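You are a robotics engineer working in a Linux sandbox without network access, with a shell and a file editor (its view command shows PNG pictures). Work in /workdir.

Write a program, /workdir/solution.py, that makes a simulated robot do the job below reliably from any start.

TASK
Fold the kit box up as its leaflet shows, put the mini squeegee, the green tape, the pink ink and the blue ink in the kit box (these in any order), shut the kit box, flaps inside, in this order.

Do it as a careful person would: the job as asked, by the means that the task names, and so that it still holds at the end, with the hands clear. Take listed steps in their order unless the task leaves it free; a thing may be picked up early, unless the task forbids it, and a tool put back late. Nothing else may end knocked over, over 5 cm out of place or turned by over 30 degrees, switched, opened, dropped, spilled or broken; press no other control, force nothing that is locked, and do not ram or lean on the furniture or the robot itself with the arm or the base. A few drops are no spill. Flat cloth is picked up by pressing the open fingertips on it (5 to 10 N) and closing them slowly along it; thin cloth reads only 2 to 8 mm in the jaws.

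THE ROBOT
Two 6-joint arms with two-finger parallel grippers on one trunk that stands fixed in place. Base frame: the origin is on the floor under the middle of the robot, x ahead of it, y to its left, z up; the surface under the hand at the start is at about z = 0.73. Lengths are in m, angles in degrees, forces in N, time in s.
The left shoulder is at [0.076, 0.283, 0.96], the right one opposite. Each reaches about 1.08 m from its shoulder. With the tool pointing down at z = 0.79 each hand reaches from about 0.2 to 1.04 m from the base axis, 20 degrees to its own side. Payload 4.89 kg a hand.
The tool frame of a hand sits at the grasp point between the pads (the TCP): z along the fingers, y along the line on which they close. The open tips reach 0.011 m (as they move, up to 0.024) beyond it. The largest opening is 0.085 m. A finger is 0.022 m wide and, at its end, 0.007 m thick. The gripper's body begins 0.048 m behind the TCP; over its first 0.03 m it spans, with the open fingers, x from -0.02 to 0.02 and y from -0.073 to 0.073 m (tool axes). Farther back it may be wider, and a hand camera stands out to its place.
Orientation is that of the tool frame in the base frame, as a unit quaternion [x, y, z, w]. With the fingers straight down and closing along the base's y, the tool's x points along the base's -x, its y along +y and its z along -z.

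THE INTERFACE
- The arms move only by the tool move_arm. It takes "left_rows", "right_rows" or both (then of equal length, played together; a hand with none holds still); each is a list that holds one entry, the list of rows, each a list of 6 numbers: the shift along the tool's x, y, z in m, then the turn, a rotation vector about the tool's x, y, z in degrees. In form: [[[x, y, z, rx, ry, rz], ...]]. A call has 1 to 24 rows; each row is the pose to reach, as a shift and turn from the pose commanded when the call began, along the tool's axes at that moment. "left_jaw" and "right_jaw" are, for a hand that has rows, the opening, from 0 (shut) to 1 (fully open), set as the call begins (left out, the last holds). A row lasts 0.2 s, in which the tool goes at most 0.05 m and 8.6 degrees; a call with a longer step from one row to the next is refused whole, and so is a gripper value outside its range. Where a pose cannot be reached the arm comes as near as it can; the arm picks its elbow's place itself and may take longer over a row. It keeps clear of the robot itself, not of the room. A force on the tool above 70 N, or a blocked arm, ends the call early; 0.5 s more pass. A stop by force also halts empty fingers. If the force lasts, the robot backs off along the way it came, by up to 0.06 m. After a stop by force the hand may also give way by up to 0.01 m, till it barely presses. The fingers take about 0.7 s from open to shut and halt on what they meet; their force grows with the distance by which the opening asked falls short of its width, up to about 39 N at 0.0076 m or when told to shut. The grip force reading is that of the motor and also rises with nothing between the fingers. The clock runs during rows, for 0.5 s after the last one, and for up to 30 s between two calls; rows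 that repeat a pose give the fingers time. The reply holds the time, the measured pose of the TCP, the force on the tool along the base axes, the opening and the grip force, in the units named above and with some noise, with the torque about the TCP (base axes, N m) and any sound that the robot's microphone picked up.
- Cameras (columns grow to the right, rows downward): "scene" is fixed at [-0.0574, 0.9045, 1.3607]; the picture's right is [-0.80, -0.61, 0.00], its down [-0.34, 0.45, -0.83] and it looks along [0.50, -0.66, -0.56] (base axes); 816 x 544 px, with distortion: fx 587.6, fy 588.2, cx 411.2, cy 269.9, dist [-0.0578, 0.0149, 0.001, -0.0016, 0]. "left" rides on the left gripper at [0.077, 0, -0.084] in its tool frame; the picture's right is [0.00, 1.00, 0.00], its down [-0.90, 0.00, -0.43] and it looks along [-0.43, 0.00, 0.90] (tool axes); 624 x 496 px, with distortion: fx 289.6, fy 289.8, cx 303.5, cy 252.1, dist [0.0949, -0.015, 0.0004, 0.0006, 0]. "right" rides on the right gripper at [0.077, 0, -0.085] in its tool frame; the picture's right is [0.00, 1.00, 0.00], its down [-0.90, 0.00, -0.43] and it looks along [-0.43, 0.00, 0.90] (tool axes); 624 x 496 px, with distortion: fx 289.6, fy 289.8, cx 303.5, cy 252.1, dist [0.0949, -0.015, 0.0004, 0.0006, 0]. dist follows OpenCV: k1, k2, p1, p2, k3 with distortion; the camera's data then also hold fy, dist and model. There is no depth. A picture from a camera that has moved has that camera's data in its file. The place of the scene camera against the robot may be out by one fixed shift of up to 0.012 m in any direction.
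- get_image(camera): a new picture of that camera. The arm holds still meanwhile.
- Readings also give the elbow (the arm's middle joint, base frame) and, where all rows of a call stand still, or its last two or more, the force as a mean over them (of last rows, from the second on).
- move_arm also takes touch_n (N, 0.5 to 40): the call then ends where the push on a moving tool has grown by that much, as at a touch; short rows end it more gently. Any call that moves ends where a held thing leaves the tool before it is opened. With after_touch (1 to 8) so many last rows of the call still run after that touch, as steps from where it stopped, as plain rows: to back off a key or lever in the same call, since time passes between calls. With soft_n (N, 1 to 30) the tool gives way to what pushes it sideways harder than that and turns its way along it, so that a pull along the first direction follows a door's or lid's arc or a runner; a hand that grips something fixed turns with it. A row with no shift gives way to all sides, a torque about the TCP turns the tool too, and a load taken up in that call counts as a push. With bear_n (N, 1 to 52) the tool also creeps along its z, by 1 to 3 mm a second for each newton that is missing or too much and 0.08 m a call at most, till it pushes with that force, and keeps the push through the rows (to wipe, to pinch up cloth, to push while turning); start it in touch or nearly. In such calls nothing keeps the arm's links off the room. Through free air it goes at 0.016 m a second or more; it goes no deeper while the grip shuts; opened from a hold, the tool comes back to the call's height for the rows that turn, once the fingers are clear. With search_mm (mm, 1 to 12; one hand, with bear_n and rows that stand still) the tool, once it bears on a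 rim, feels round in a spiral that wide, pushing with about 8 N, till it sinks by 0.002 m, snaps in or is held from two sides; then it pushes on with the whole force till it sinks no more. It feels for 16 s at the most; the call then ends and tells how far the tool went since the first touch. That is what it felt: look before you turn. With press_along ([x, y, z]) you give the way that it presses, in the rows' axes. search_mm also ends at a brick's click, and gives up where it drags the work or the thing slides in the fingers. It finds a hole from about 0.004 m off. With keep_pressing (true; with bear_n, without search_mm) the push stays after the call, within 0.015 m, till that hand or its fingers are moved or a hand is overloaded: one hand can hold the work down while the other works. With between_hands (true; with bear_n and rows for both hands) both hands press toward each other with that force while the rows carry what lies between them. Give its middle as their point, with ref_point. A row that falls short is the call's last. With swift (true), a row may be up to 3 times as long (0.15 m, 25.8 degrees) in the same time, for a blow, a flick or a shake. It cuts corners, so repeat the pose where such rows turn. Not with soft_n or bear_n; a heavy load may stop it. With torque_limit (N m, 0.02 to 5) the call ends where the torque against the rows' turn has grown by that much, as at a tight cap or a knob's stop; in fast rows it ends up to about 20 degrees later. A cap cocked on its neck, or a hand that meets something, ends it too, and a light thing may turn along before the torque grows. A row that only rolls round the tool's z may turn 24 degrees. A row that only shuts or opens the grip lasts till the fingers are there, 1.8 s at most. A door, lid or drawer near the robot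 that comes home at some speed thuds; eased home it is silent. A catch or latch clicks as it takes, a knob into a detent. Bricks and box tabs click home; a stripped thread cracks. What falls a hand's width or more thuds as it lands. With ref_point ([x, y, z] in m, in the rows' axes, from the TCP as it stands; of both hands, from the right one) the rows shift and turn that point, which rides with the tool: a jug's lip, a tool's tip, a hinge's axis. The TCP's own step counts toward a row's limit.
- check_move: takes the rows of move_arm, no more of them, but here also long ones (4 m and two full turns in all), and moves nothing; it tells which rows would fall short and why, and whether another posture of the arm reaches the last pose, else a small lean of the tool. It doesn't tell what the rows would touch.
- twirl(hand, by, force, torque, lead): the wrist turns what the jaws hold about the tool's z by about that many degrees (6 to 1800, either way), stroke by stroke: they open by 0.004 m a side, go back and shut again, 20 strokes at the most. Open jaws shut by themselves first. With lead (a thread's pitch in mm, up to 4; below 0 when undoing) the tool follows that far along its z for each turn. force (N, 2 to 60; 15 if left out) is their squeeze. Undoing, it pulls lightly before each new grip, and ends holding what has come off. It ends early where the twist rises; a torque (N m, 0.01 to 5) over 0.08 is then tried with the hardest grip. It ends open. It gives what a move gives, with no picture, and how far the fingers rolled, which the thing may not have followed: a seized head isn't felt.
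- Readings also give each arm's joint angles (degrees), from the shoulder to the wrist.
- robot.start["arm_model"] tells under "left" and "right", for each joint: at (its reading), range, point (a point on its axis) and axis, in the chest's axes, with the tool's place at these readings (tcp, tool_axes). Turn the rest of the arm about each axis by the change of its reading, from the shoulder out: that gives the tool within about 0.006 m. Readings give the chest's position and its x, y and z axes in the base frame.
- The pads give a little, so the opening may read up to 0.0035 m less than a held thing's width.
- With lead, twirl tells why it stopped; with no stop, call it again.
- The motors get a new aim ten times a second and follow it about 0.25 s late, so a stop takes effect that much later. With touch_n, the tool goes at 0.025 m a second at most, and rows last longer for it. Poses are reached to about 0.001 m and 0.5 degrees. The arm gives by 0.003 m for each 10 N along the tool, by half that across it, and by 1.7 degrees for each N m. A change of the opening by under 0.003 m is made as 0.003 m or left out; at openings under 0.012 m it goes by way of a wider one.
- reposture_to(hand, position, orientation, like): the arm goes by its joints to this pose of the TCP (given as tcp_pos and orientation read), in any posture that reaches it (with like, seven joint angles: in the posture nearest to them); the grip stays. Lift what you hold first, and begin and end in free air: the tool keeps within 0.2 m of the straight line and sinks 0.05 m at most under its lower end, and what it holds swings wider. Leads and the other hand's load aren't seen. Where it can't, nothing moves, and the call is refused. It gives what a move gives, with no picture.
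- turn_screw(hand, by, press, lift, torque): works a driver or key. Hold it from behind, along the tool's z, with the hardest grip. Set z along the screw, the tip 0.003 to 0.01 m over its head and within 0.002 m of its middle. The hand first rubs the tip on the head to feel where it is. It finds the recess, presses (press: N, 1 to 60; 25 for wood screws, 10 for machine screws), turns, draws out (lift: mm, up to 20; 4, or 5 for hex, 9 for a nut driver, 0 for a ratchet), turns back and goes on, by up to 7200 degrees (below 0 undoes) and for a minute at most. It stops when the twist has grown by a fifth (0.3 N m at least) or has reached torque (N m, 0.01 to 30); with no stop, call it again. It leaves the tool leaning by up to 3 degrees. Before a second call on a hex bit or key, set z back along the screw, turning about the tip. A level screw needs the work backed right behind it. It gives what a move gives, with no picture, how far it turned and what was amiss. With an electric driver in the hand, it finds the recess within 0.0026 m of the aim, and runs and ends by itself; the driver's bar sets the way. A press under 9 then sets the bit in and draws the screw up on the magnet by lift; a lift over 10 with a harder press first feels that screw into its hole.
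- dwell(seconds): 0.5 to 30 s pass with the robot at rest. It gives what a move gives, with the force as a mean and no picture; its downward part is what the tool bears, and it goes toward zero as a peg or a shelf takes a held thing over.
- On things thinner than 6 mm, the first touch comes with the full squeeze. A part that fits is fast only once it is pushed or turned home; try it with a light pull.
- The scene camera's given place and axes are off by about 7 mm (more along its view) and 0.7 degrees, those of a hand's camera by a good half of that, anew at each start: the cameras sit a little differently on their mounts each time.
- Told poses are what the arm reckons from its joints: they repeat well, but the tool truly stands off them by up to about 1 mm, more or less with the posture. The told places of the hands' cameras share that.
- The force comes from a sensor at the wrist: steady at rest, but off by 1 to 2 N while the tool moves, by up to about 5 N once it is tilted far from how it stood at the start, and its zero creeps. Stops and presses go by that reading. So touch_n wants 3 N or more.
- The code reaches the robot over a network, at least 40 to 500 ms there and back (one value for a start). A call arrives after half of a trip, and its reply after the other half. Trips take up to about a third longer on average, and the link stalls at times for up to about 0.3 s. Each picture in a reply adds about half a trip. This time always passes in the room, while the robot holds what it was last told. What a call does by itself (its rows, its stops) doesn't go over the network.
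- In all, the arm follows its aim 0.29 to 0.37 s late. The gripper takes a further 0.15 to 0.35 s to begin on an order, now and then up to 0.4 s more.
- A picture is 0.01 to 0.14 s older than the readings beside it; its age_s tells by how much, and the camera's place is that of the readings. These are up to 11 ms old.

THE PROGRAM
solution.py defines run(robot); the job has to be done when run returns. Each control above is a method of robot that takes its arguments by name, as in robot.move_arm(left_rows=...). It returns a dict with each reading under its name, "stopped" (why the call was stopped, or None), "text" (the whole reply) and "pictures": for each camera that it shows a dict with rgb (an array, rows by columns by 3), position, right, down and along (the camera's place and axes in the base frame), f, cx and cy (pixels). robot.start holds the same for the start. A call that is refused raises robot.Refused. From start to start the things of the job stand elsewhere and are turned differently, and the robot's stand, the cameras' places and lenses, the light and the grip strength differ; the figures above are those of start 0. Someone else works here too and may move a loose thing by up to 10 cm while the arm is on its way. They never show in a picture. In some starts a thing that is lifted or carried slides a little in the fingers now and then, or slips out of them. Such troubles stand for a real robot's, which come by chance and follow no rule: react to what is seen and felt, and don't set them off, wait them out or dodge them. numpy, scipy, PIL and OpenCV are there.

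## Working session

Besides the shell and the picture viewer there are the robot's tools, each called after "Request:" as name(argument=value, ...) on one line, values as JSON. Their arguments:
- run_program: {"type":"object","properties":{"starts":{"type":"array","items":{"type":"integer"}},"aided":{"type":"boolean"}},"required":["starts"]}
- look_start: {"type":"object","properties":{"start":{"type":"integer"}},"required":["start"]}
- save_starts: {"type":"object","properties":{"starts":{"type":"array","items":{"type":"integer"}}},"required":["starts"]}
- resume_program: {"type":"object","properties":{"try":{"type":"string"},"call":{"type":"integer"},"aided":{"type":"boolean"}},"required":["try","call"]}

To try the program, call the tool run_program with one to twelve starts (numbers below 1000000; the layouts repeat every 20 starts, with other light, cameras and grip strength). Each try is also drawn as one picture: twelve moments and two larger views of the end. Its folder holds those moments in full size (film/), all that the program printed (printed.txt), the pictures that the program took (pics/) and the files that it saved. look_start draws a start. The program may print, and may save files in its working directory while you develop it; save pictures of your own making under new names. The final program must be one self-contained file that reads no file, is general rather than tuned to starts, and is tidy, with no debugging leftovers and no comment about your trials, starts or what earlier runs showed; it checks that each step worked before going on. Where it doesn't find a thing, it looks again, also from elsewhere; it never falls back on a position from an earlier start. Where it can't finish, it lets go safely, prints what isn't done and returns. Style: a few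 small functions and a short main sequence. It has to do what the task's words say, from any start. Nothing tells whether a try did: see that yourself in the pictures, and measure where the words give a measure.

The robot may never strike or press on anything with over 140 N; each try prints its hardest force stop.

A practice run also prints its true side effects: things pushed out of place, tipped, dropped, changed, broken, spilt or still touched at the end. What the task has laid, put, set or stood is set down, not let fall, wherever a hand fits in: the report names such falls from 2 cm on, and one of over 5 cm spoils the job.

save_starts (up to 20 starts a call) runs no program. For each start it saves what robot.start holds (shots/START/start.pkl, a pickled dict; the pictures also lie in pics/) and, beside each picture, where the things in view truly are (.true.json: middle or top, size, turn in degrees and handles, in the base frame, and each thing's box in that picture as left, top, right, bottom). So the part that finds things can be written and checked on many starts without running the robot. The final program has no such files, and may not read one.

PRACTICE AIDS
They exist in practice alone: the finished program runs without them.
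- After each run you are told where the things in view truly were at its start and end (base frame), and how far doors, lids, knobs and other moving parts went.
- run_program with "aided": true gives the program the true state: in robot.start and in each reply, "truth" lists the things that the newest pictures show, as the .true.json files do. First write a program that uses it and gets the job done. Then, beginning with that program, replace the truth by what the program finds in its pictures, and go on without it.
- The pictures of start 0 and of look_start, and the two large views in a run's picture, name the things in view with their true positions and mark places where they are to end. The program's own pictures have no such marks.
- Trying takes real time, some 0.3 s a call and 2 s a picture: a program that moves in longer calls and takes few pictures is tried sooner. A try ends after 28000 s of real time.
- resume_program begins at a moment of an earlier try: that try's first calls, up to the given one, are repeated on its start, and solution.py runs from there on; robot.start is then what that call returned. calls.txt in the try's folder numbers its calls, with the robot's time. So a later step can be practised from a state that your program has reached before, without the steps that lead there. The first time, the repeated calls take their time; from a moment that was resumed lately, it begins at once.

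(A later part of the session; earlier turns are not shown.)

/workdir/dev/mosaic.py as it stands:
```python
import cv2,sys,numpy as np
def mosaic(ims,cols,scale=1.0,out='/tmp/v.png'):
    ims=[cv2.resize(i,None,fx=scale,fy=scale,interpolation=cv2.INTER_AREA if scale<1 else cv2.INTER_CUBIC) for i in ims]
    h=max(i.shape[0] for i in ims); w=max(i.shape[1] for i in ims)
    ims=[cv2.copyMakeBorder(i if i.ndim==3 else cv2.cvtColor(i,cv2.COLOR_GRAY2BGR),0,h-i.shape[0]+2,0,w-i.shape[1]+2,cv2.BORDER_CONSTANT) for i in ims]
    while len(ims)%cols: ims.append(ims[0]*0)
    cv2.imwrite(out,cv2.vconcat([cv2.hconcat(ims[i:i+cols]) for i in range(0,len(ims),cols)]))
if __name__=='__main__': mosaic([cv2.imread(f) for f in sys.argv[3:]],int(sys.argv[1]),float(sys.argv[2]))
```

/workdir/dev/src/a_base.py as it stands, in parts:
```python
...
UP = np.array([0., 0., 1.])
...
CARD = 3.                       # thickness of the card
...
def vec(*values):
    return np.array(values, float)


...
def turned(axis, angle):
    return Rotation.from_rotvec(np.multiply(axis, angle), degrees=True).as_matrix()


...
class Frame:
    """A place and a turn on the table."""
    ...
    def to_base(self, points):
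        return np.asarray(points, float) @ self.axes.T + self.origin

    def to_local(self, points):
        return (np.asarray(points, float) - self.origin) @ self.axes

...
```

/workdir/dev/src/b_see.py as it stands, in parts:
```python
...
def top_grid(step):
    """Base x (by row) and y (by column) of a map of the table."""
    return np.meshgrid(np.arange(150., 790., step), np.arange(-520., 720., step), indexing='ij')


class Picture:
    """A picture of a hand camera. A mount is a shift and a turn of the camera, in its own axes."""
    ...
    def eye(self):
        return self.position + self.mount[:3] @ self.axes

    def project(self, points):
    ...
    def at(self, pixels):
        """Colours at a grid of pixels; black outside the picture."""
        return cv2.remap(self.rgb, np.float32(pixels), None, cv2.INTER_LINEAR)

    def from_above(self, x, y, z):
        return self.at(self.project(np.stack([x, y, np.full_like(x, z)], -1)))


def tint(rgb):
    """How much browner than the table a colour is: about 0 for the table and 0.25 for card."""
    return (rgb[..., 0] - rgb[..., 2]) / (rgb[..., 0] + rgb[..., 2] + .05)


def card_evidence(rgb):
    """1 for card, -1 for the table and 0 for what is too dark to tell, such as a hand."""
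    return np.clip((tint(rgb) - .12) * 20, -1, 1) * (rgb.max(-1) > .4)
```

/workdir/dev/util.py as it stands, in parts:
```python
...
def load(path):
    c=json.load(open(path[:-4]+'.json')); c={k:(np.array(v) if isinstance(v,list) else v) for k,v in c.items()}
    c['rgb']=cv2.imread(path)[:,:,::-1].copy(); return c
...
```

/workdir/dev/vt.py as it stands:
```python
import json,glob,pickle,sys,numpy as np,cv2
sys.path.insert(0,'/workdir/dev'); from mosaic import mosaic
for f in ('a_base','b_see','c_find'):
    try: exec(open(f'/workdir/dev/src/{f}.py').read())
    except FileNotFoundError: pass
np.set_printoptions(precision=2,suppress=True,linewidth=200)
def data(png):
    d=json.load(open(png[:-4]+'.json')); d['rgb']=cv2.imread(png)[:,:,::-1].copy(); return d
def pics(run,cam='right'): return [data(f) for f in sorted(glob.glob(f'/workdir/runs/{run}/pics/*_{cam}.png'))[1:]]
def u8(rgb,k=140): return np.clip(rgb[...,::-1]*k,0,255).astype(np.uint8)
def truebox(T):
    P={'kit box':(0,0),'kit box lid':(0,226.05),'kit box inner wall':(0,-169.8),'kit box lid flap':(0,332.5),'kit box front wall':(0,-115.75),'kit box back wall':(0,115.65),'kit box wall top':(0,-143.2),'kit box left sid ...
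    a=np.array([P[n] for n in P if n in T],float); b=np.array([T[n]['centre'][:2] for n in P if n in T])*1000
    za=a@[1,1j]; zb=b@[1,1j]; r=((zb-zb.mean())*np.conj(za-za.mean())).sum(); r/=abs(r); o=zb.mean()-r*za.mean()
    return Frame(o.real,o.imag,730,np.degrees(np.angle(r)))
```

View /tmp/v.png

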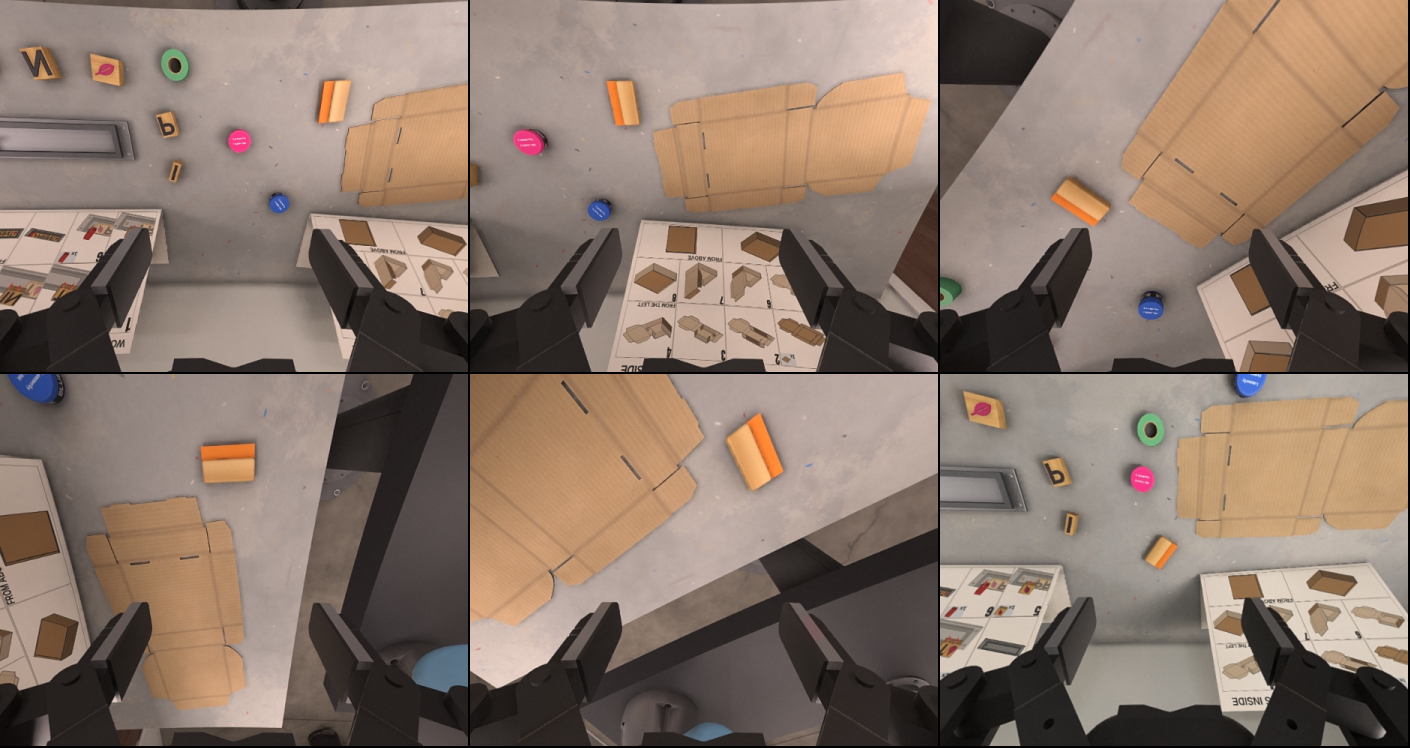

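View /tmp/layouts.png

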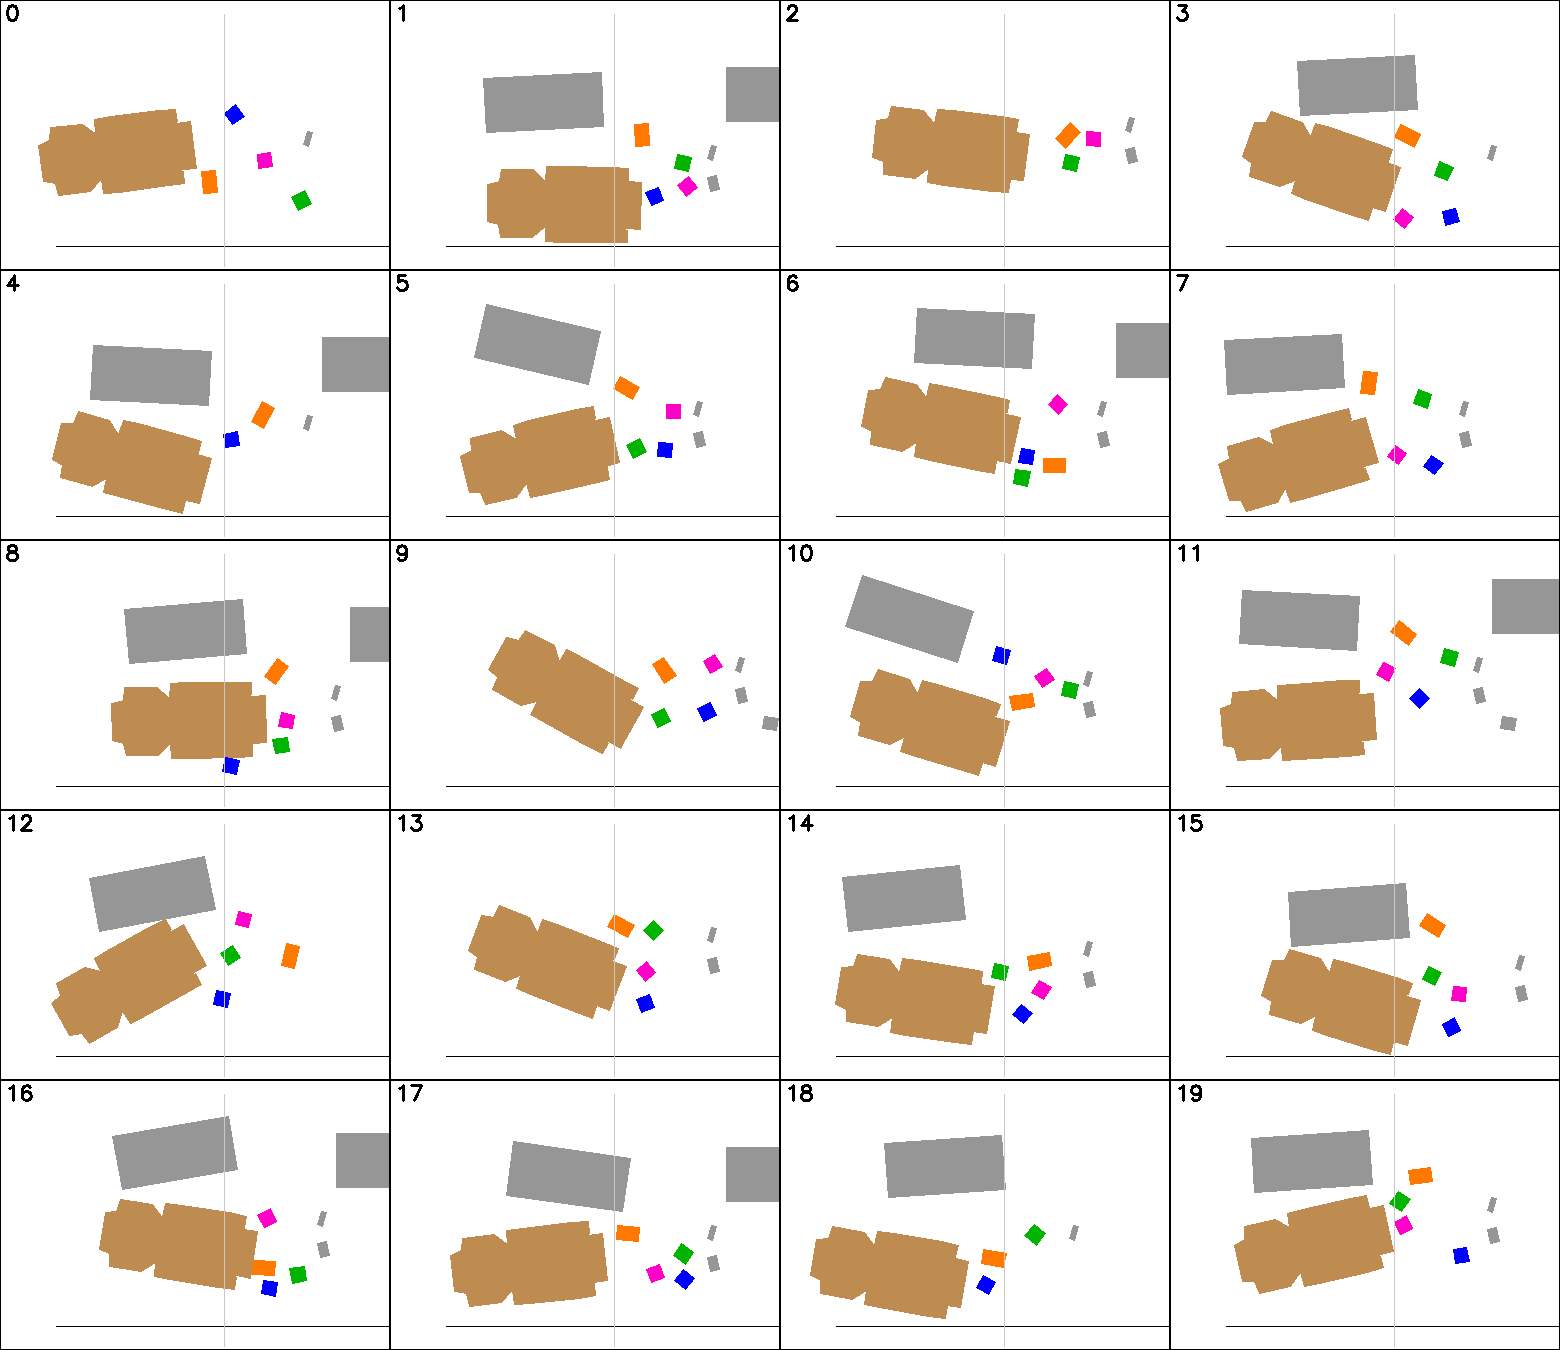

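```bash
cd /workdir/dev; cat > src/c_find.py <<'EOF'

# ---------------------------------------------------------------- finding the card

# The edge of the flat blank on the side x > 0, from the front end to the lid's flap.
HALF_OUTLINE = ((0, -193), (29, -193), (29, -196), (65, -196), (65, -193), (84, -193), (84, -148),
                (123, -148), (133, -128), (133, -90), (135, -88), (135, 88), (133, 90), (133, 123.5),
                (123, 143.5), (84, 146), (110, 165), (122, 190), (122, 305), (82, 312.5), (77, 312.5),
                (66, 352.5), (0, 352.5))
# Its straight stretches, by the part of the blank that they belong to.
BODY_EDGES = (((0, -193), (26, -193)), ((32, -196), (62, -196)), ((84, -189), (84, -153)),
              ((93, -148), (119, -148)), ((133, -124), (133, -94)), ((135, -84), (135, 84)),
              ((133, 94), (133, 120)))
LID_EDGES = (((122, 195), (122, 300)), ((62, 352.5), (0, 352.5)))


def outline():
    half = np.array(HALF_OUTLINE, float)
    return np.vstack([half, half[::-1] * (-1, 1)])


def edge_points(edges, spacing=6.):
    """Points on the edges and on their mirror images, with the direction out of the card."""
    points, normals = [], []
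    for start, end in np.array(edges, float):
        length = np.linalg.norm(end - start)
        along = (end - start) / length
        for share in np.linspace(0, 1, int(length / spacing) + 1):
            for side in (1, -1):
                points.append(vec(*(start + share * (end - start)), 0) * (side, 1, 1))
                normals.append(vec(side * along[1], -along[0], 0))
    return np.array(points), np.array(normals)


def match_blank(evidence, step, table, shape):
    """Where a flat shape fits a map of the card best, and how well (1 at the most)."""
    x, y = top_grid(step)
    half = int(420 / step)
    padded = cv2.copyMakeBorder(np.float32(evidence), *[half] * 4, cv2.BORDER_CONSTANT)
    best = (-1., None)
    for yaw in range(-60, 61, 2):
        corners = (shape @ turned(UP, yaw)[:2, :2].T / step + half)[:, ::-1]
        inside = cv2.fillPoly(np.zeros((2 * half + 1,) * 2, np.float32), [np.int32(corners * 16)], 1, shift=4)
        template = 2 * inside - cv2.dilate(inside, np.ones((int(40 / step) | 1,) * 2))
        scores = cv2.matchTemplate(padded, template, cv2.TM_CCORR) / np.abs(template).sum()
        peak = np.unravel_index(scores.argmax(), scores.shape)
        if scores[peak] > best[0]:
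            best = scores[peak], Frame(x[peak], y[peak], table.origin[2], yaw)
    return best


def find_edges(picture, box, points, normals, search):
    """Where card meets table near each point. Returns the points found and their pixels."""
    facing = ((box.to_local(picture.eye()) - points) * normals).sum(1) > 0
    points = points + np.outer(~facing, CARD * UP)
    offsets = np.arange(-search - 3, search + 3.01, .25)
    pixels = picture.project(box.to_base(points[:, None] + offsets[:, None] * normals[:, None]))
    colours = picture.at(pixels)
    brown = cv2.blur(tint(colours), (3, 1))
    inner, outer = brown[:, :6].mean(1), brown[:, -6:].mean(1)
    share = np.clip((brown - outer[:, None]) / np.maximum(inner - outer, .01)[:, None], 0, 1)
    found = offsets[0] + .25 * ((share > .5).sum(1) - .5)
    good = ((inner > .12) & (inner < .3) & (np.abs(outer) < .07) & (colours.max(-1).min(1) > .15)
            & (np.minimum(colours[:, :6], colours[:, -6:]).max(-1).min(1) > .4)
            & (np.abs(np.diff(np.int8(share > .5))).sum(1) == 1))
    return points[good], normals[good], picture.project(box.to_base(points + found[:, None] * normals))[good]


def misfit(picture, box, points, normals, pixels):
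    """By how many pixels each edge lies outside the place where it should be."""
    here = picture.project(box.to_base(points))
    along = picture.project(box.to_base(points + np.cross(UP, normals))) - here
    return ((pixels - here) * along[:, ::-1] * (-1, 1)).sum(1) / np.linalg.norm(along, axis=1)


def fit_edges(pictures, box, edges, calibrate=False):
    """Refine the place of the box on these edges and, if asked, the mount of the camera too."""
    points, normals = edge_points(edges)
    mount, z = pictures[0].mount, box.origin[2]

    def residuals(values):
        if calibrate:
            mount[:] = values[3:]
        trial = Frame(values[0], values[1], z, values[2])
        return np.concatenate([misfit(picture, trial, *edge) for picture, edge in zip(pictures, found)]
                              + [values[3:] / (4, 4, 4, .5, .5, .5) if calibrate else []])

    for search in (12, 6, 3, 3):
        found = [find_edges(picture, box, points, normals, search) for picture in pictures]
        if sum(len(edge[0]) for edge in found) < 12:
            return None
        start = np.r_[box.origin[:2], box.yaw, mount if calibrate else []]
        fit = least_squares(residuals, start, loss='soft_l1', f_scale=.4)
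        residuals(fit.x)
        box = Frame(*fit.x[:2], z, fit.x[2])
    box.fit=fit; box.found=found
    return box
EOF
sed -i 's/(tint(rgb) - .12)/(tint(rgb) - .1)/' src/b_see.py
cat > t1.py <<'EOF'
from vt import *
import time
def white_of(d):
    rgb=d['rgb'][40:280].reshape(-1,3).astype(np.float32)
    return np.median(rgb,0)
for s in (0,3,4,8,12,17):
    D=pics(f'042_start{s}'); T=pickle.load(open(f'/workdir/runs/042_start{s}/truth.pkl','rb')); tb=truebox(T)
    mount=np.zeros(6); w=white_of(D[0]); P=[Picture(d,mount,w) for d in D]
    t0=time.time()
    x,y=top_grid(4.); ev=np.clip(sum(card_evidence(p.from_above(x,y,733)) for p in P[:2]),-1,1)
    sc,b=match_blank(ev,4.,Frame(0,0,730),outline()); t1=time.time()
    b0=fit_edges(P,b,BODY_EDGES+LID_EDGES)
    b1=fit_edges(P,b,BODY_EDGES+LID_EDGES,True)
    e=lambda b:np.r_[b.origin[:2]-tb.origin[:2],b.yaw-tb.yaw]
    print(s,'%.2f'%sc,e(b),e(b0),e(b1),'mount',mount,'rms %.2f'%b1.fit.fun.std(),[len(f[0]) for f in b1.found],'%.1f %.1f'%(t1-t0,time.time()-t1))
    print('   single',[e(k) if (k:=fit_edges([p],b1,BODY_EDGES+LID_EDGES)) else None for p in P])
EOF
python3 t1.py
```

```text
0 0.93 [4.53 1.16 0.7 ] [ 1.78 -0.18 -0.32] [ 0.6  -0.63 -0.08] mount [-0.89  1.29  0.33  0.28  0.05 -0.25] rms 0.37 [105, 181, 117, 165, 78] 0.5 0.5
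   single [array([ 0.5 , -0.41, -0.  ]), array([ 0.57, -0.54, -0.07]), array([ 0.62, -0.91, -0.11]), array([ 0.57, -0.48, -0.15]), array([ 0.68, -0.69, -0.02])]
3 0.93 [-2.75 -0.   -0.92] [-1.15 -0.7   0.07] [-0.02  0.2  -0.02] mount [ 0.15 -0.97  2.54 -0.17  0.1   0.21] rms 0.48 [131, 180, 138, 164, 93] 0.4 0.6
   single [array([ 0.15,  0.89, -0.02]), array([-0.18,  0.12, -0.  ]), array([-0.12, -0.35, -0.09]), array([ 0.04,  0.18, -0.06]), array([0.11, 0.3 , 0.07])]
4 0.83 [-1.36  4.17  0.58] [-1.91 -0.02  0.19] [-0.16  0.79 -0.07] mount [ 0.45 -1.28  4.39  0.03 -0.44  0.02] rms 0.53 [73, 126, 99, 176, 153] 0.5 0.6
   single [array([-0.17,  0.95, -0.11]), array([-0.28,  1.02, -0.12]), array([-0.17,  0.49, -0.08]), array([-0.11,  0.74, -0.06]), array([-0.16,  0.82, -0.08])]Traceback (most recent call last):
  File "/workdir/dev/t1.py", line 15, in <module>
    print(s,'%.2f'%sc,e(b),e(b0),e(b1),'mount',mount,'rms %.2f'%b1.fit.fun.std(),[len(f[0]) for f in b1.found],'%.1f %.1f'%(t1-t0,time.time()-t1))
                           ~^^^^
  File "/workdir/dev/t1.py", line 14, in <lambda>
    e=lambda b:np.r_[b.origin[:2]-tb.origin[:2],b.yaw-tb.yaw]
                     ^^^^^^^^
AttributeError: 'NoneType' object has no attribute 'origin'
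```

```bash
cd /workdir/dev; cat >> src/b_see.py <<'EOF'


def table_colour(data):
    """The colour of the table in a picture that shows much of it."""
    rgb = np.float32(data['rgb'][:300]).reshape(-1, 3)
    rgb = rgb[rgb.max(1) > .6 * np.median(rgb.max(1))]
    brown = tint(rgb)
    return np.median(rgb[np.abs(brown - np.percentile(brown, 25)) < .03], 0)
EOF
cat > t1.py <<'EOF'
from vt import *
import time
R={}
for s in (0,3,4,8,12,17):
    D=pics(f'042_start{s}'); T=pickle.load(open(f'/workdir/runs/042_start{s}/truth.pkl','rb')); tb=truebox(T)
    mount=np.zeros(6); w=table_colour(D[0]); P=[Picture(d,mount,w) for d in D]
    t0=time.time()
    x,y=top_grid(4.); ev=np.clip(sum(card_evidence(p.from_above(x,y,733)) for p in P[:2]),-1,1)
    sc,b=match_blank(ev,4.,Frame(0,0,730),outline()); t1=time.time()
    e=lambda b:b and np.r_[b.origin[:2]-tb.origin[:2],b.yaw-tb.yaw]
    b0=fit_edges(P,b,BODY_EDGES+LID_EDGES)
    b1=fit_edges(P,b,BODY_EDGES+LID_EDGES,True)
    print(s,w,'%.2f'%sc,e(b),e(b0),e(b1),'mount',mount,b1 and 'rms %.2f'%b1.fit.fun.std(),b1 and [len(f[0]) for f in b1.found])
    if not b1: continue
    for k,E in enumerate(BODY_EDGES+LID_EDGES):
        pts,n=edge_points([E])
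        for p in P:
            f=find_edges(p,b1,pts,n,3)
            if len(f[0]):
                r=misfit(p,b1,*f); sc=np.linalg.norm(p.project(b1.to_base(f[0]+f[1]))-p.project(b1.to_base(f[0])),axis=1)
                sg=np.sign(misfit(p,b1,f[0],f[1],p.project(b1.to_base(f[0]+f[1]))))
                for rr,pt in zip(r*sg/sc,f[0]): R.setdefault((k,pt[2]>0),[]).append(rr)
    if s==0:
        X,Y=np.meshgrid(np.arange(-150,150,.5),np.arange(-215,370,.5),indexing='ij')
        ims=[]
        for p in (P[2],P[1]):
            im=u8(p.at(p.project(b1.to_base(np.stack([X,Y,X*0+3],-1)))))
            o=outline(); cv2.polylines(im,[np.int32((o-(-150,-215))[:,::-1]*2*16)],1,(255,0,0),1,cv2.LINE_AA,4); ims.append(im)
        mosaic(ims,1)
for k in sorted(R): print((BODY_EDGES+LID_EDGES)[k[0]],k[1],len(R[k]),'%.2f %.2f'%(np.median(R[k]),np.std(R[k])))
EOF
python3 t1.py
```

```text
0 [160. 145. 139.] 0.94 [4.53 1.16 0.7 ] [ 1.8  -0.28 -0.32] [ 0.58 -0.62 -0.07] mount [-0.92  1.26  0.36  0.28  0.06 -0.25] rms 0.38 [106, 181, 117, 166, 78]
3 [129. 137. 140.] 0.94 [-2.75 -0.   -0.92] [-1.19 -0.8   0.07] [-0.02  0.19 -0.02] mount [ 0.17 -1.    2.53 -0.17  0.1   0.2 ] rms 0.48 [132, 180, 139, 165, 93]
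4 [163. 153. 147.] 0.84 [-1.36  4.17  0.58] [-1.67 -0.07  0.22] [-0.16  0.8  -0.08] mount [ 0.41 -1.26  4.41  0.04 -0.43  0.03] rms 0.54 [73, 126, 99, 180, 153]
8 [161. 154. 148.] 0.91 [-0.42 -2.84  0.88] [ 1.24 -4.54  0.14] [-1.89 -0.31 -0.  ] mount [-1.16  2.15 -8.37  0.03  0.18 -0.1 ] rms 0.41 [147, 179, 146, 125, 117]
12 [167. 163. 152.] 0.90 [-1.96  2.43  1.09] [-2.43  1.56  0.12] [-0.77  0.12  0.15] mount [-2.25  0.97  0.56 -0.12  0.02 -0.08] rms 0.44 [110, 167, 124, 168, 118]
17 [163. 163. 162.] 0.89 [ 1.96 -1.68 -0.41] [0.16 3.44 0.81] [-0.48  1.48  0.16] mount [-0.24  2.31 -6.27  0.15  0.08  0.07] rms 0.50 [114, 165, 125, 180, 158]
((0, -193), (26, -193)) False 70 -0.37 0.28
((0, -193), (26, -193)) True 192 0.12 0.30
((32, -196), (62, -196)) False 83 -0.61 0.41
((32, -196), (62, -196)) True 229 -0.12 0.37
((84, -189), (84, -153)) False 98 -1.32 0.76
((84, -189), (84, -153)) True 257 -1.59 0.73
((93, -148), (119, -148)) False 109 0.37 0.33
((93, -148), (119, -148)) True 142 0.72 0.27
((133, -124), (133, -94)) False 36 0.00 0.26
((133, -124), (133, -94)) True 268 -0.12 0.34
((135, -84), (135, 84)) False 162 -0.12 0.22
((135, -84), (135, 84)) True 1343 -0.12 0.29
((133, 94), (133, 120)) False 15 -0.12 0.14
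((133, 94), (133, 120)) True 215 -0.12 0.25
((122, 195), (122, 300)) False 58 0.12 0.82
((122, 195), (122, 300)) True 510 0.12 0.26
((62, 352.5), (0, 352.5)) True 344 0.36 0.42
```

View /tmp/v.png

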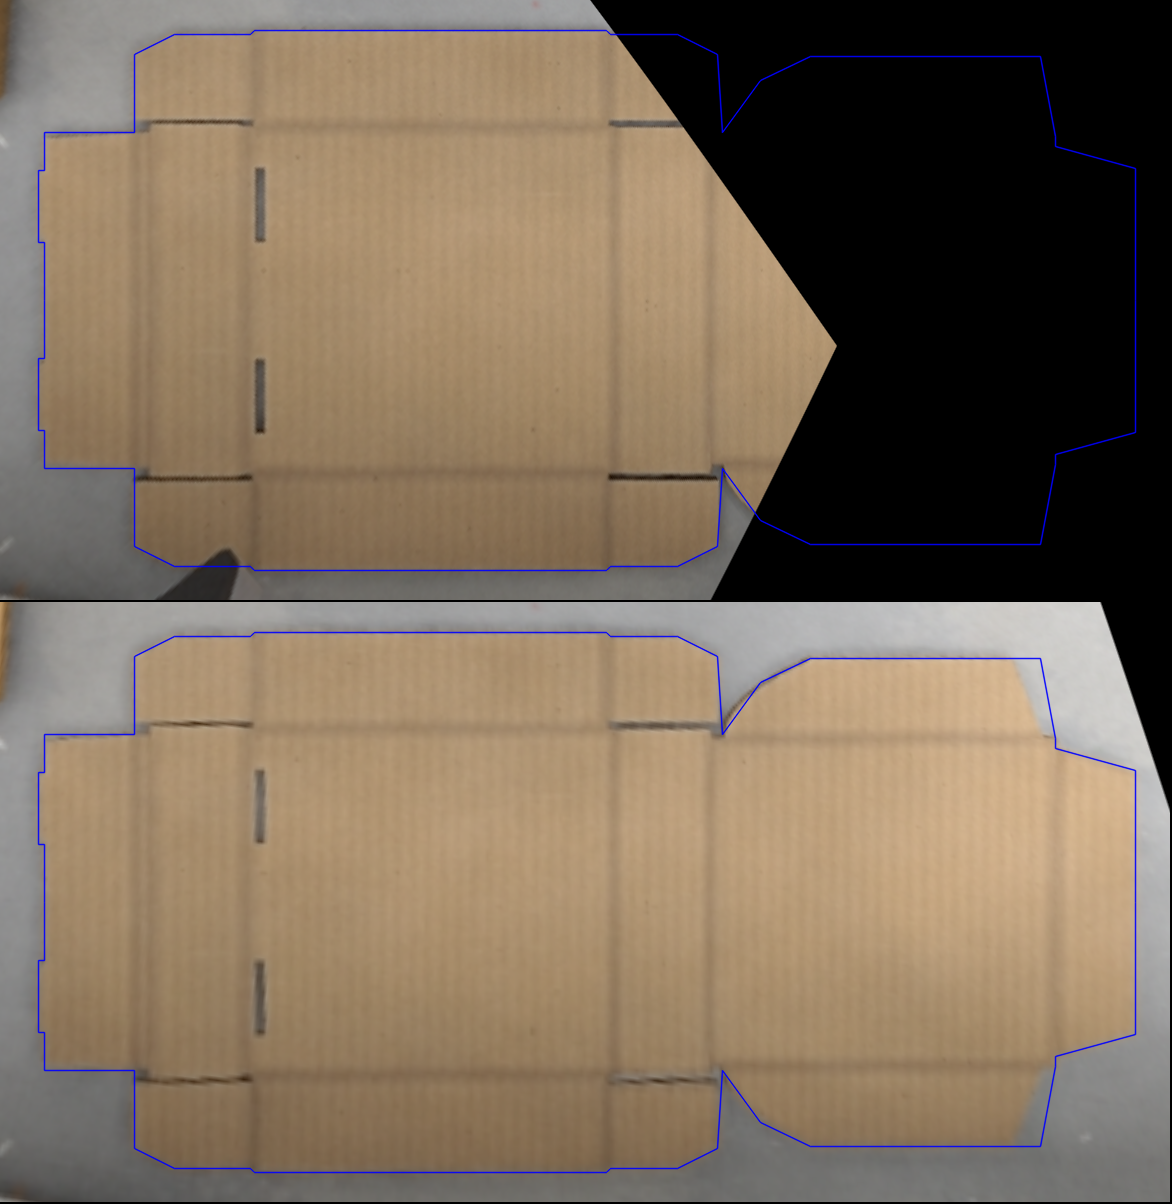

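```bash
cd /workdir/dev; python3 - <<'EOF'
import re
s=open('src/c_find.py').read()
a=s.index('HALF_OUTLINE'); b=s.index('def outline')
s=s[:a]+'''HALF_OUTLINE = ((0, -193), (81, -193), (84, -148.5), (123, -148.5), (133, -128), (135, -88), (135, 88),
                (133, 123.5), (123, 143.5), (84, 146), (104, 157), (116, 172), (122, 190), (122, 292),
                (82, 304), (77, 312.5), (66, 352.8), (0, 352.8))
# Its straight stretches, by the part of the blank that they belong to.
BODY_EDGES = (((0, -193), (26, -193)), ((32, -195.8), (62, -195.8)), ((81.2, -189), (83.7, -153)),
              ((93, -148.6), (119, -148.6)), ((133, -124), (133, -94)), ((135, -84), (135, 84)),
              ((133, 94), (133, 120)))
LID_EDGES = (((122, 195), (122, 287)), ((117, 293.5), (88, 302.2)), ((75.8, 317), (67.2, 348.5)),
             ((62, 352.8), (0, 352.8)))


'''+s[b:]
open('src/c_find.py','w').write(s)
EOF
python3 t1.py; python3 - <<'EOF'
import json,glob
for s in range(20):
    z={}
    for f in glob.glob(f'/workdir/shots/{s}/pics/*.true.json'):
        for t in json.load(open(f))['things']: z[t['name']]=t
    print(s,[z[n]['centre'][2] for n in ('kit box','pink ink','green tape','mini squeegee') if n in z],end=';')
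print(z['mini squeegee'],z['blue ink'],z['green tape'])
EOF
```

```text
0 [160. 145. 139.] 0.95 [4.53 1.16 0.7 ] [ 1.71 -0.06 -0.36] [ 0.45 -0.5  -0.1 ] mount [-1.32  1.09  0.52  0.27  0.11 -0.25] rms 0.22 [106, 204, 117, 189, 88]
3 [129. 137. 140.] 0.95 [-2.75 -0.   -0.92] [-1.23 -0.61  0.05] [ 0.06  0.46 -0.05] mount [-0.51 -1.27  2.86 -0.2   0.18  0.23] rms 0.30 [132, 204, 146, 177, 102]
4 [163. 153. 147.] 0.85 [2.64 4.17 0.58] [-1.47  0.16  0.4 ] [-0.06  0.85 -0.03] mount [ 0.17 -1.27  4.5   0.04 -0.4   0.04] rms 0.26 [73, 150, 99, 204, 165]
8 [161. 154. 148.] 0.92 [-0.42 -2.84  0.88] [ 0.88 -5.02  0.23] [-1.97 -0.45 -0.03] mount [-0.64  1.87 -8.41  0.    0.13 -0.13] rms 0.32 [152, 203, 158, 149, 141]
12 [167. 163. 152.] 0.91 [-1.96  2.43 -0.91] [-2.62  1.65  0.09] [-0.81  0.11  0.1 ] mount [-2.4   0.96  0.56 -0.11  0.03 -0.07] rms 0.28 [110, 179, 124, 182, 130]
17 [163. 163. 162.] 0.90 [ 1.96 -1.68 -0.41] [-0.58  3.3   0.61] [-0.49  1.58  0.17] mount [-0.25  1.92 -6.15  0.11  0.08  0.06] rms 0.30 [114, 187, 125, 204, 176]
((0, -193), (26, -193)) False 80 -0.12 0.32
((0, -193), (26, -193)) True 182 0.12 0.30
((32, -195.8), (62, -195.8)) False 83 -0.37 0.42
((32, -195.8), (62, -195.8)) True 229 0.12 0.35
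((81.2, -189), (83.7, -153)) False 91 0.12 0.26
((81.2, -189), (83.7, -153)) True 265 -0.12 0.29
((93, -148.6), (119, -148.6)) False 109 -0.12 0.30
((93, -148.6), (119, -148.6)) True 142 0.12 0.25
((133, -124), (133, -94)) False 36 -0.12 0.26
((133, -124), (133, -94)) True 268 -0.12 0.30
((135, -84), (135, 84)) False 162 -0.33 0.21
((135, -84), (135, 84)) True 1343 -0.35 0.25
((133, 94), (133, 120)) False 15 -0.12 0.10
((133, 94), (133, 120)) True 214 -0.12 0.25
((122, 195), (122, 287)) False 54 0.35 0.75
((122, 195), (122, 287)) True 507 0.12 0.23
((117, 293.5), (88, 302.2)) True 185 0.62 0.76
((75.8, 317), (67.2, 348.5)) True 181 0.12 0.33
((62, 352.8), (0, 352.8)) True 344 0.12 0.31
0 [0.731, 0.744, 0.739, 0.739];1 [0.731, 0.744, 0.739, 0.739];2 [0.731, 0.744, 0.739, 0.739];3 [0.731, 0.744, 0.739, 0.739];4 [0.731, 0.739];5 [0.731, 0.744, 0.739, 0.739];6 [0.731, 0.744, 0.739, 0.739];7 [0.731, 0.744, 0.739, 0.739];8 [0.731, 0.744, 0.739, 0.739];9 [0.731, 0.744, 0.739, 0.739];10 [0.731, 0.744, 0.739, 0.739];11 [0.731, 0.744, 0.739, 0.739];12 [0.731, 0.744, 0.739, 0.739];13 [0.731, 0.744, 0.739, 0.739];14 [0.731, 0.744, 0.739, 0.739];15 [0.731, 0.744, 0.739, 0.739];16 [0.731, 0.744, 0.739, 0.739];17 [0.731, 0.744, 0.739, 0.739];18 [0.731, 0.739, 0.739];19 [0.731, 0.744, 0.739, 0.739];{'name': 'mini squeegee', 'centre': [0.707, -0.094, 0.739], 'size': [0.08, 0.05, 0.018], 'yaw': 98.0, 'tilt': 0, 'foot_top_z': [0.73, 0.748], 'box': [2, 262, 77, 299]} {'name': 'blue ink', 'centre': [0.423, -0.24, 0.744], 'size': [0.05, 0.05, 0.028], 'yaw': -170.0, 'tilt': 0, 'foot_top_z': [0.73, 0.758]} {'name': 'green tape', 'centre': [0.616, -0.021, 0.739], 'size': [0.052, 0.052, 0.019], 'yaw': -35.0, 'tilt': 0, 'foot_top_z': [0.73, 0.749], 'box': [45, 206, 97, 246]}
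```

```bash
cd /workdir/dev; cat > t2.py <<'EOF'
from vt import *
ims=[]
for n in ('mini squeegee','green tape','pink ink','blue ink'):
  for s in (0,3,4,8,12,17):
    D=pics(f'042_start{s}'); T=pickle.load(open(f'/workdir/runs/042_start{s}/truth.pkl','rb'))
    mount=np.zeros(6); w=table_colour(D[0]); P=[Picture(d,mount,w) for d in D]
    fit_edges(P,truebox(T),BODY_EDGES+LID_EDGES,True)
    if n not in T: ims.append(np.zeros((240,240,3),np.uint8)); continue
    t=T[n]; f=Frame(t['centre'][0]*1000,t['centre'][1]*1000,730,t['yaw'])
    def cost(p):
        u=p.project(f.origin); return np.linalg.norm(p.eye()-f.origin)+ (1e4 if not(30<u[0]<590 and 20<u[1]<290) else 0)
    p=min(P,key=cost)
    X,Y=np.meshgrid(np.arange(-60,60,.5),np.arange(-60,60,.5),indexing='ij')
    im=u8(p.at(p.project(f.to_base(np.stack([X,Y,X*0+t['size'][2]*1000],-1)))))
    a,b=int(t['size'][0]*1000),int(t['size'][1]*1000)
    cv2.rectangle(im,(120-b,120-a),(120+b,120+a),(255,255,255),1)
    e=f.to_local(p.eye()); cv2.putText(im,'%d %d %d'%tuple(e),(2,14),0,.45,(0,0,0),1)
    ims.append(im)
mosaic(ims,6)
EOF
python3 t2.py
```

```text
(no output)
```

View /tmp/v.png

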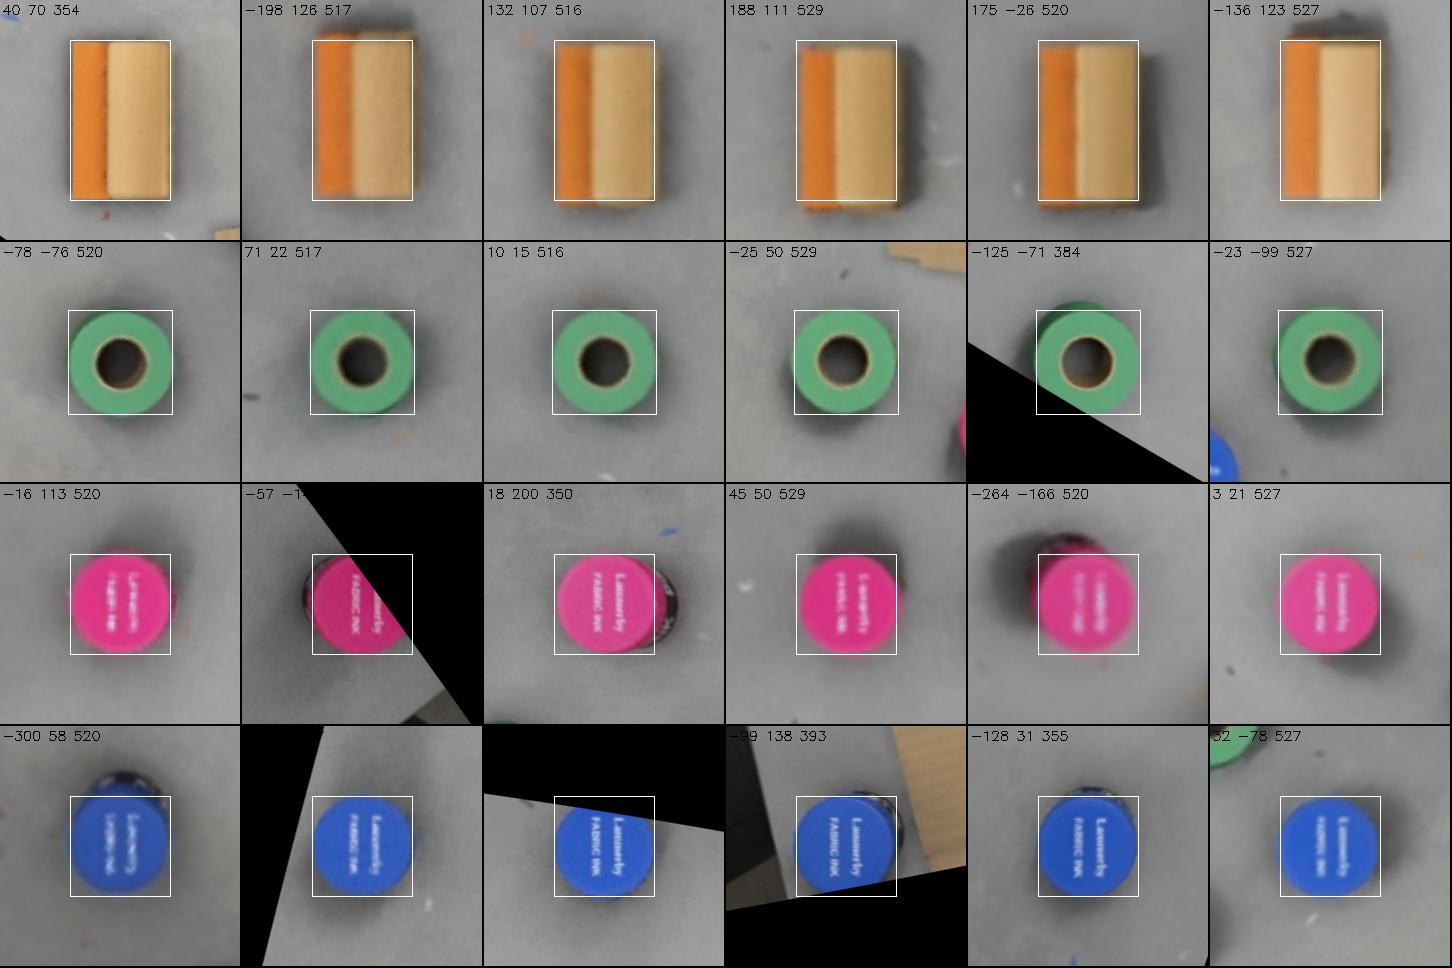

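```bash
cd /workdir; ls runs/041_start2/pics/*_right.png | tr '\n' ' ' | sed 's#runs/041_start2/pics/##g'; cat runs/041_start2/printed.txt | cut -c1-150; tail -42 runs/041_start2/solution.py; python3 dev/mosaic.py 4 0.6 $(ls runs/041_start2/pics/*_right.png | tail -n +2)
```

```text
000_right.png 015_right.png 027_right.png 039_right.png 051_right.png 057_right.png 090_right.png 102_right.png 122_right.png 171_right.png 182_right.png 209_right.png 230_right.png 250_right.png 268_right.png [(array([  0.3, 332. ,   5.5]), array([ 1.8, -2. , 12.1])), (array([   0.1, -170. ,    2.6]), array([-2.4, -2.5, 15.7]))]
[(array([  1. , 332.5,   2.8]), array([ 8. , -2.7, 11.6])), (array([   2.9, -170.1,    2.8]), array([ 4.9, -3. , 11.2]))]
#12 drag Fmax2 [442,145,-13] 
[(array([ -1.3, 332. ,   5.6]), array([ 0.9, -1.8, 12. ])), (array([  -0.6, -170.2,    2.7]), array([-2.1, -2.4, 13.3]))]
[(array([ -1.7, 332.3,   3.1]), array([ 0.9, -0.1, -1.4])), (array([   1.2, -169.6,    2.7]), array([ 3.6, -2.2,  8.2]))]
#22 drag Fmax2 [426,154,-13] 
[(array([ -0.5, 332.2,   5.3]), array([ 1.3, -1.5, 10.8])), (array([  -0.4, -171. ,    2.5]), array([-1.9, -3.3, 15.7]))]
[(array([ -1.2, 332.3,   5.8]), array([ 0.8, -0.5, -0.6])), (array([   1.6, -170.5,    2.7]), array([ 3.4, -3.9,  9.2]))]
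#32 drag Fmax2 [422,155,-11] 
[(array([ -0.7, 332.1,   5.5]), array([ 0.3, -1.9, 11. ])), (array([   0.3, -170.9,    2.7]), array([-1.7, -1.4, 10.2]))]
[(array([ -0.8, 332.3,   6.8]), array([ 1.2, -0.3, -0.3])), (array([   2.1, -170.6,    2.9]), array([ 4.2, -1.9,  8.9]))]
#42 drag Fmax1 [416,157,-10] 
#58 side Fmax21 [416,157,-10] RS82
#69 side Fmax19 [418,157,-10] LS82 RS82
#75 ear Fmax1 [418,157,-10] LS78 RS82 LFE93
#79 ear Fmax1 [419,157,-10] LS78 RS77 LFE92 RFE92
#95 crease Fmax22 [419,158,-10] LS77 RS77 LFE92 RFE92 FW51 IW83
#117 roll Fmax29 [420,158,-10] LS88 RS88 LFE90 RFE90 FW91 WT58 IW122
   ! 129 ['heard: click, click']
#131 seat Fmax63 [422,159,-10] LS89 RS89 LFE90 RFE90 FW90 WT91 IW89
#133 slid Fmax1 [396,21,0] LS89 RS89 LFE90 RFE90 FW90 WT91 IW89
#140 free Fmax2 [395,20,0] LS89 RS89 LFE90 RFE90 FW89 WT90 IW90
#144 ear Fmax1 [395,20,0] LBE96
#148 ear Fmax1 [395,21,0] LBE95 RBE94
#161 wing Fmax23 [394,21,0] RW94
#172 wing Fmax18 [396,21,0] LW94 RW94
#193 flap Fmax25 [396,20,0] FL56
#204 lift Fmax4 [396,22,0] BW16 LW94 RW90 FL55
#211 raised Fmax2 [396,23,0] BW90 LW94 RW90 FL56
#227 shut Fmax10 [396,26,0] LS91 RS90 LFE90 RFE90 LBE95 RBE94 FW89 WT88 IW92 BW88 LID94 LW94 RW90 FL84
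        return call
VERBOSE=False
def true_box(rig,cams=('right',)):
    for c in cams: rig.robot.get_image(camera=c)
    k=rig.robot.T['kit box']; return Frame(k['centre'][0]*1000,k['centre'][1]*1000,730,k['yaw'])
def show(rig,tag,only=None):
    T=rig.robot.T; k=T.get('kit box')
    an=' '.join(f"{v}{T['kit box '+n]['now']:.0f}" for n,v in SHORT.items() if 'kit box '+n in T and abs(T['kit box '+n]['now'])>1.5 and (only is None or v in only))
    print(f"#{rig.robot.n} {tag} Fmax{rig.robot.fmax:.0f}",k and f"[{k['centre'][0]*1000:.0f},{k['centre'][1]*1000:.0f},{k['yaw']:.0f}]",an); rig.robot.fmax=0
def drag(rig,box,goal):
    pts={'left':(0,332),'right':(0,-170)}; ax={'left':tool(180,15,0),'right':tool(180)}
    for h in HANDS:
        rig.travel(h,[box.pose((*pts[h],150),ax[h])],opening=0); rig.move(h,[box.pose((*pts[h],8),ax[h])])
    rig.move_both({h:[rig.aim[h]]*3 for h in HANDS},bear_n=10)
    print([ (box.to_local(rig.spot(h)),rig.force(h)) for h in HANDS])
    rig.move_both({h:[goal.pose((*pts[h],box.to_local(rig.spot(h))[2]),ax[h])] for h in HANDS},bear_n=10,step=25,turn=4)
    print([ (goal.to_local(rig.spot(h)),rig.force(h)) for h in HANDS])
    for h in HANDS: rig.rise(h,150)
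def view(rig,box,y=-60):
    rig.travel('right',[box.pose((0,y,200),tool(180,10,-15))]); return true_box(rig)
def run(robot):
    rig=Rig(Spy(robot)); box=true_box(rig,('scene','left')); goal=Frame(*FRONT_SPOT,730)
    for i in range(4):
        drag(rig,box,goal); box=true_box(rig,('scene','right')); show(rig,'drag')
        if np.linalg.norm(box.origin-goal.origin)<8 and abs(box.yaw)<2.5: break
    hold_down(rig,'left',box,10,30); box=view(rig,box)
    for s in (1,-1): fold_side(rig,box,s); show(rig,'side')
    box=view(rig,box)
    for s in (-1,1): fold_ear(rig,box,s,-1,82); show(rig,'ear')
    box=view(rig,box); crease_front(rig,box); show(rig,'crease')
    box=view(rig,box); roll_front(rig,box); show(rig,'roll'); seat_tabs(rig,box); show(rig,'seat')
    goal=Frame(*LID_SPOT,730); slide_by_front(rig,box,goal); box=true_box(rig,('left',)); show(rig,'slid')
    hold_down(rig,'left',box,235,30); rig.grip('right',30); rig.rise('right',110); box=view(rig,box,20); show(rig,'free')
    for s in (-1,1): fold_ear(rig,box,s,1,89); show(rig,'ear',('LBE','RBE'))
    box=view(rig,box,80)
    for s in (1,-1): fold_wing(rig,box,s); show(rig,'wing',('LW','RW'))
    box=view(rig,box,60)
    rig.rise('left',110); rig.travel('left',[lid_finger(box,360,110)])
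    hold_down(rig,'right',box,170,-30); fold_flap(rig,box); rig.rise('right',110); box=view(rig,box,0); show(rig,'flap',('FL',))
    only=('BW','LID','LW','RW','FL')
    hold_rim(rig,box); lift_lid(rig,box); show(rig,'lift',only); raise_back_wall(rig,box); rig.rise('right',110); box=view(rig,box,-60); show(rig,'raised',only)
    hold_rim(rig,box); shut_lid(rig,box); rig.rise('right',110); box=view(rig,box,-100); show(rig,'shut')
```

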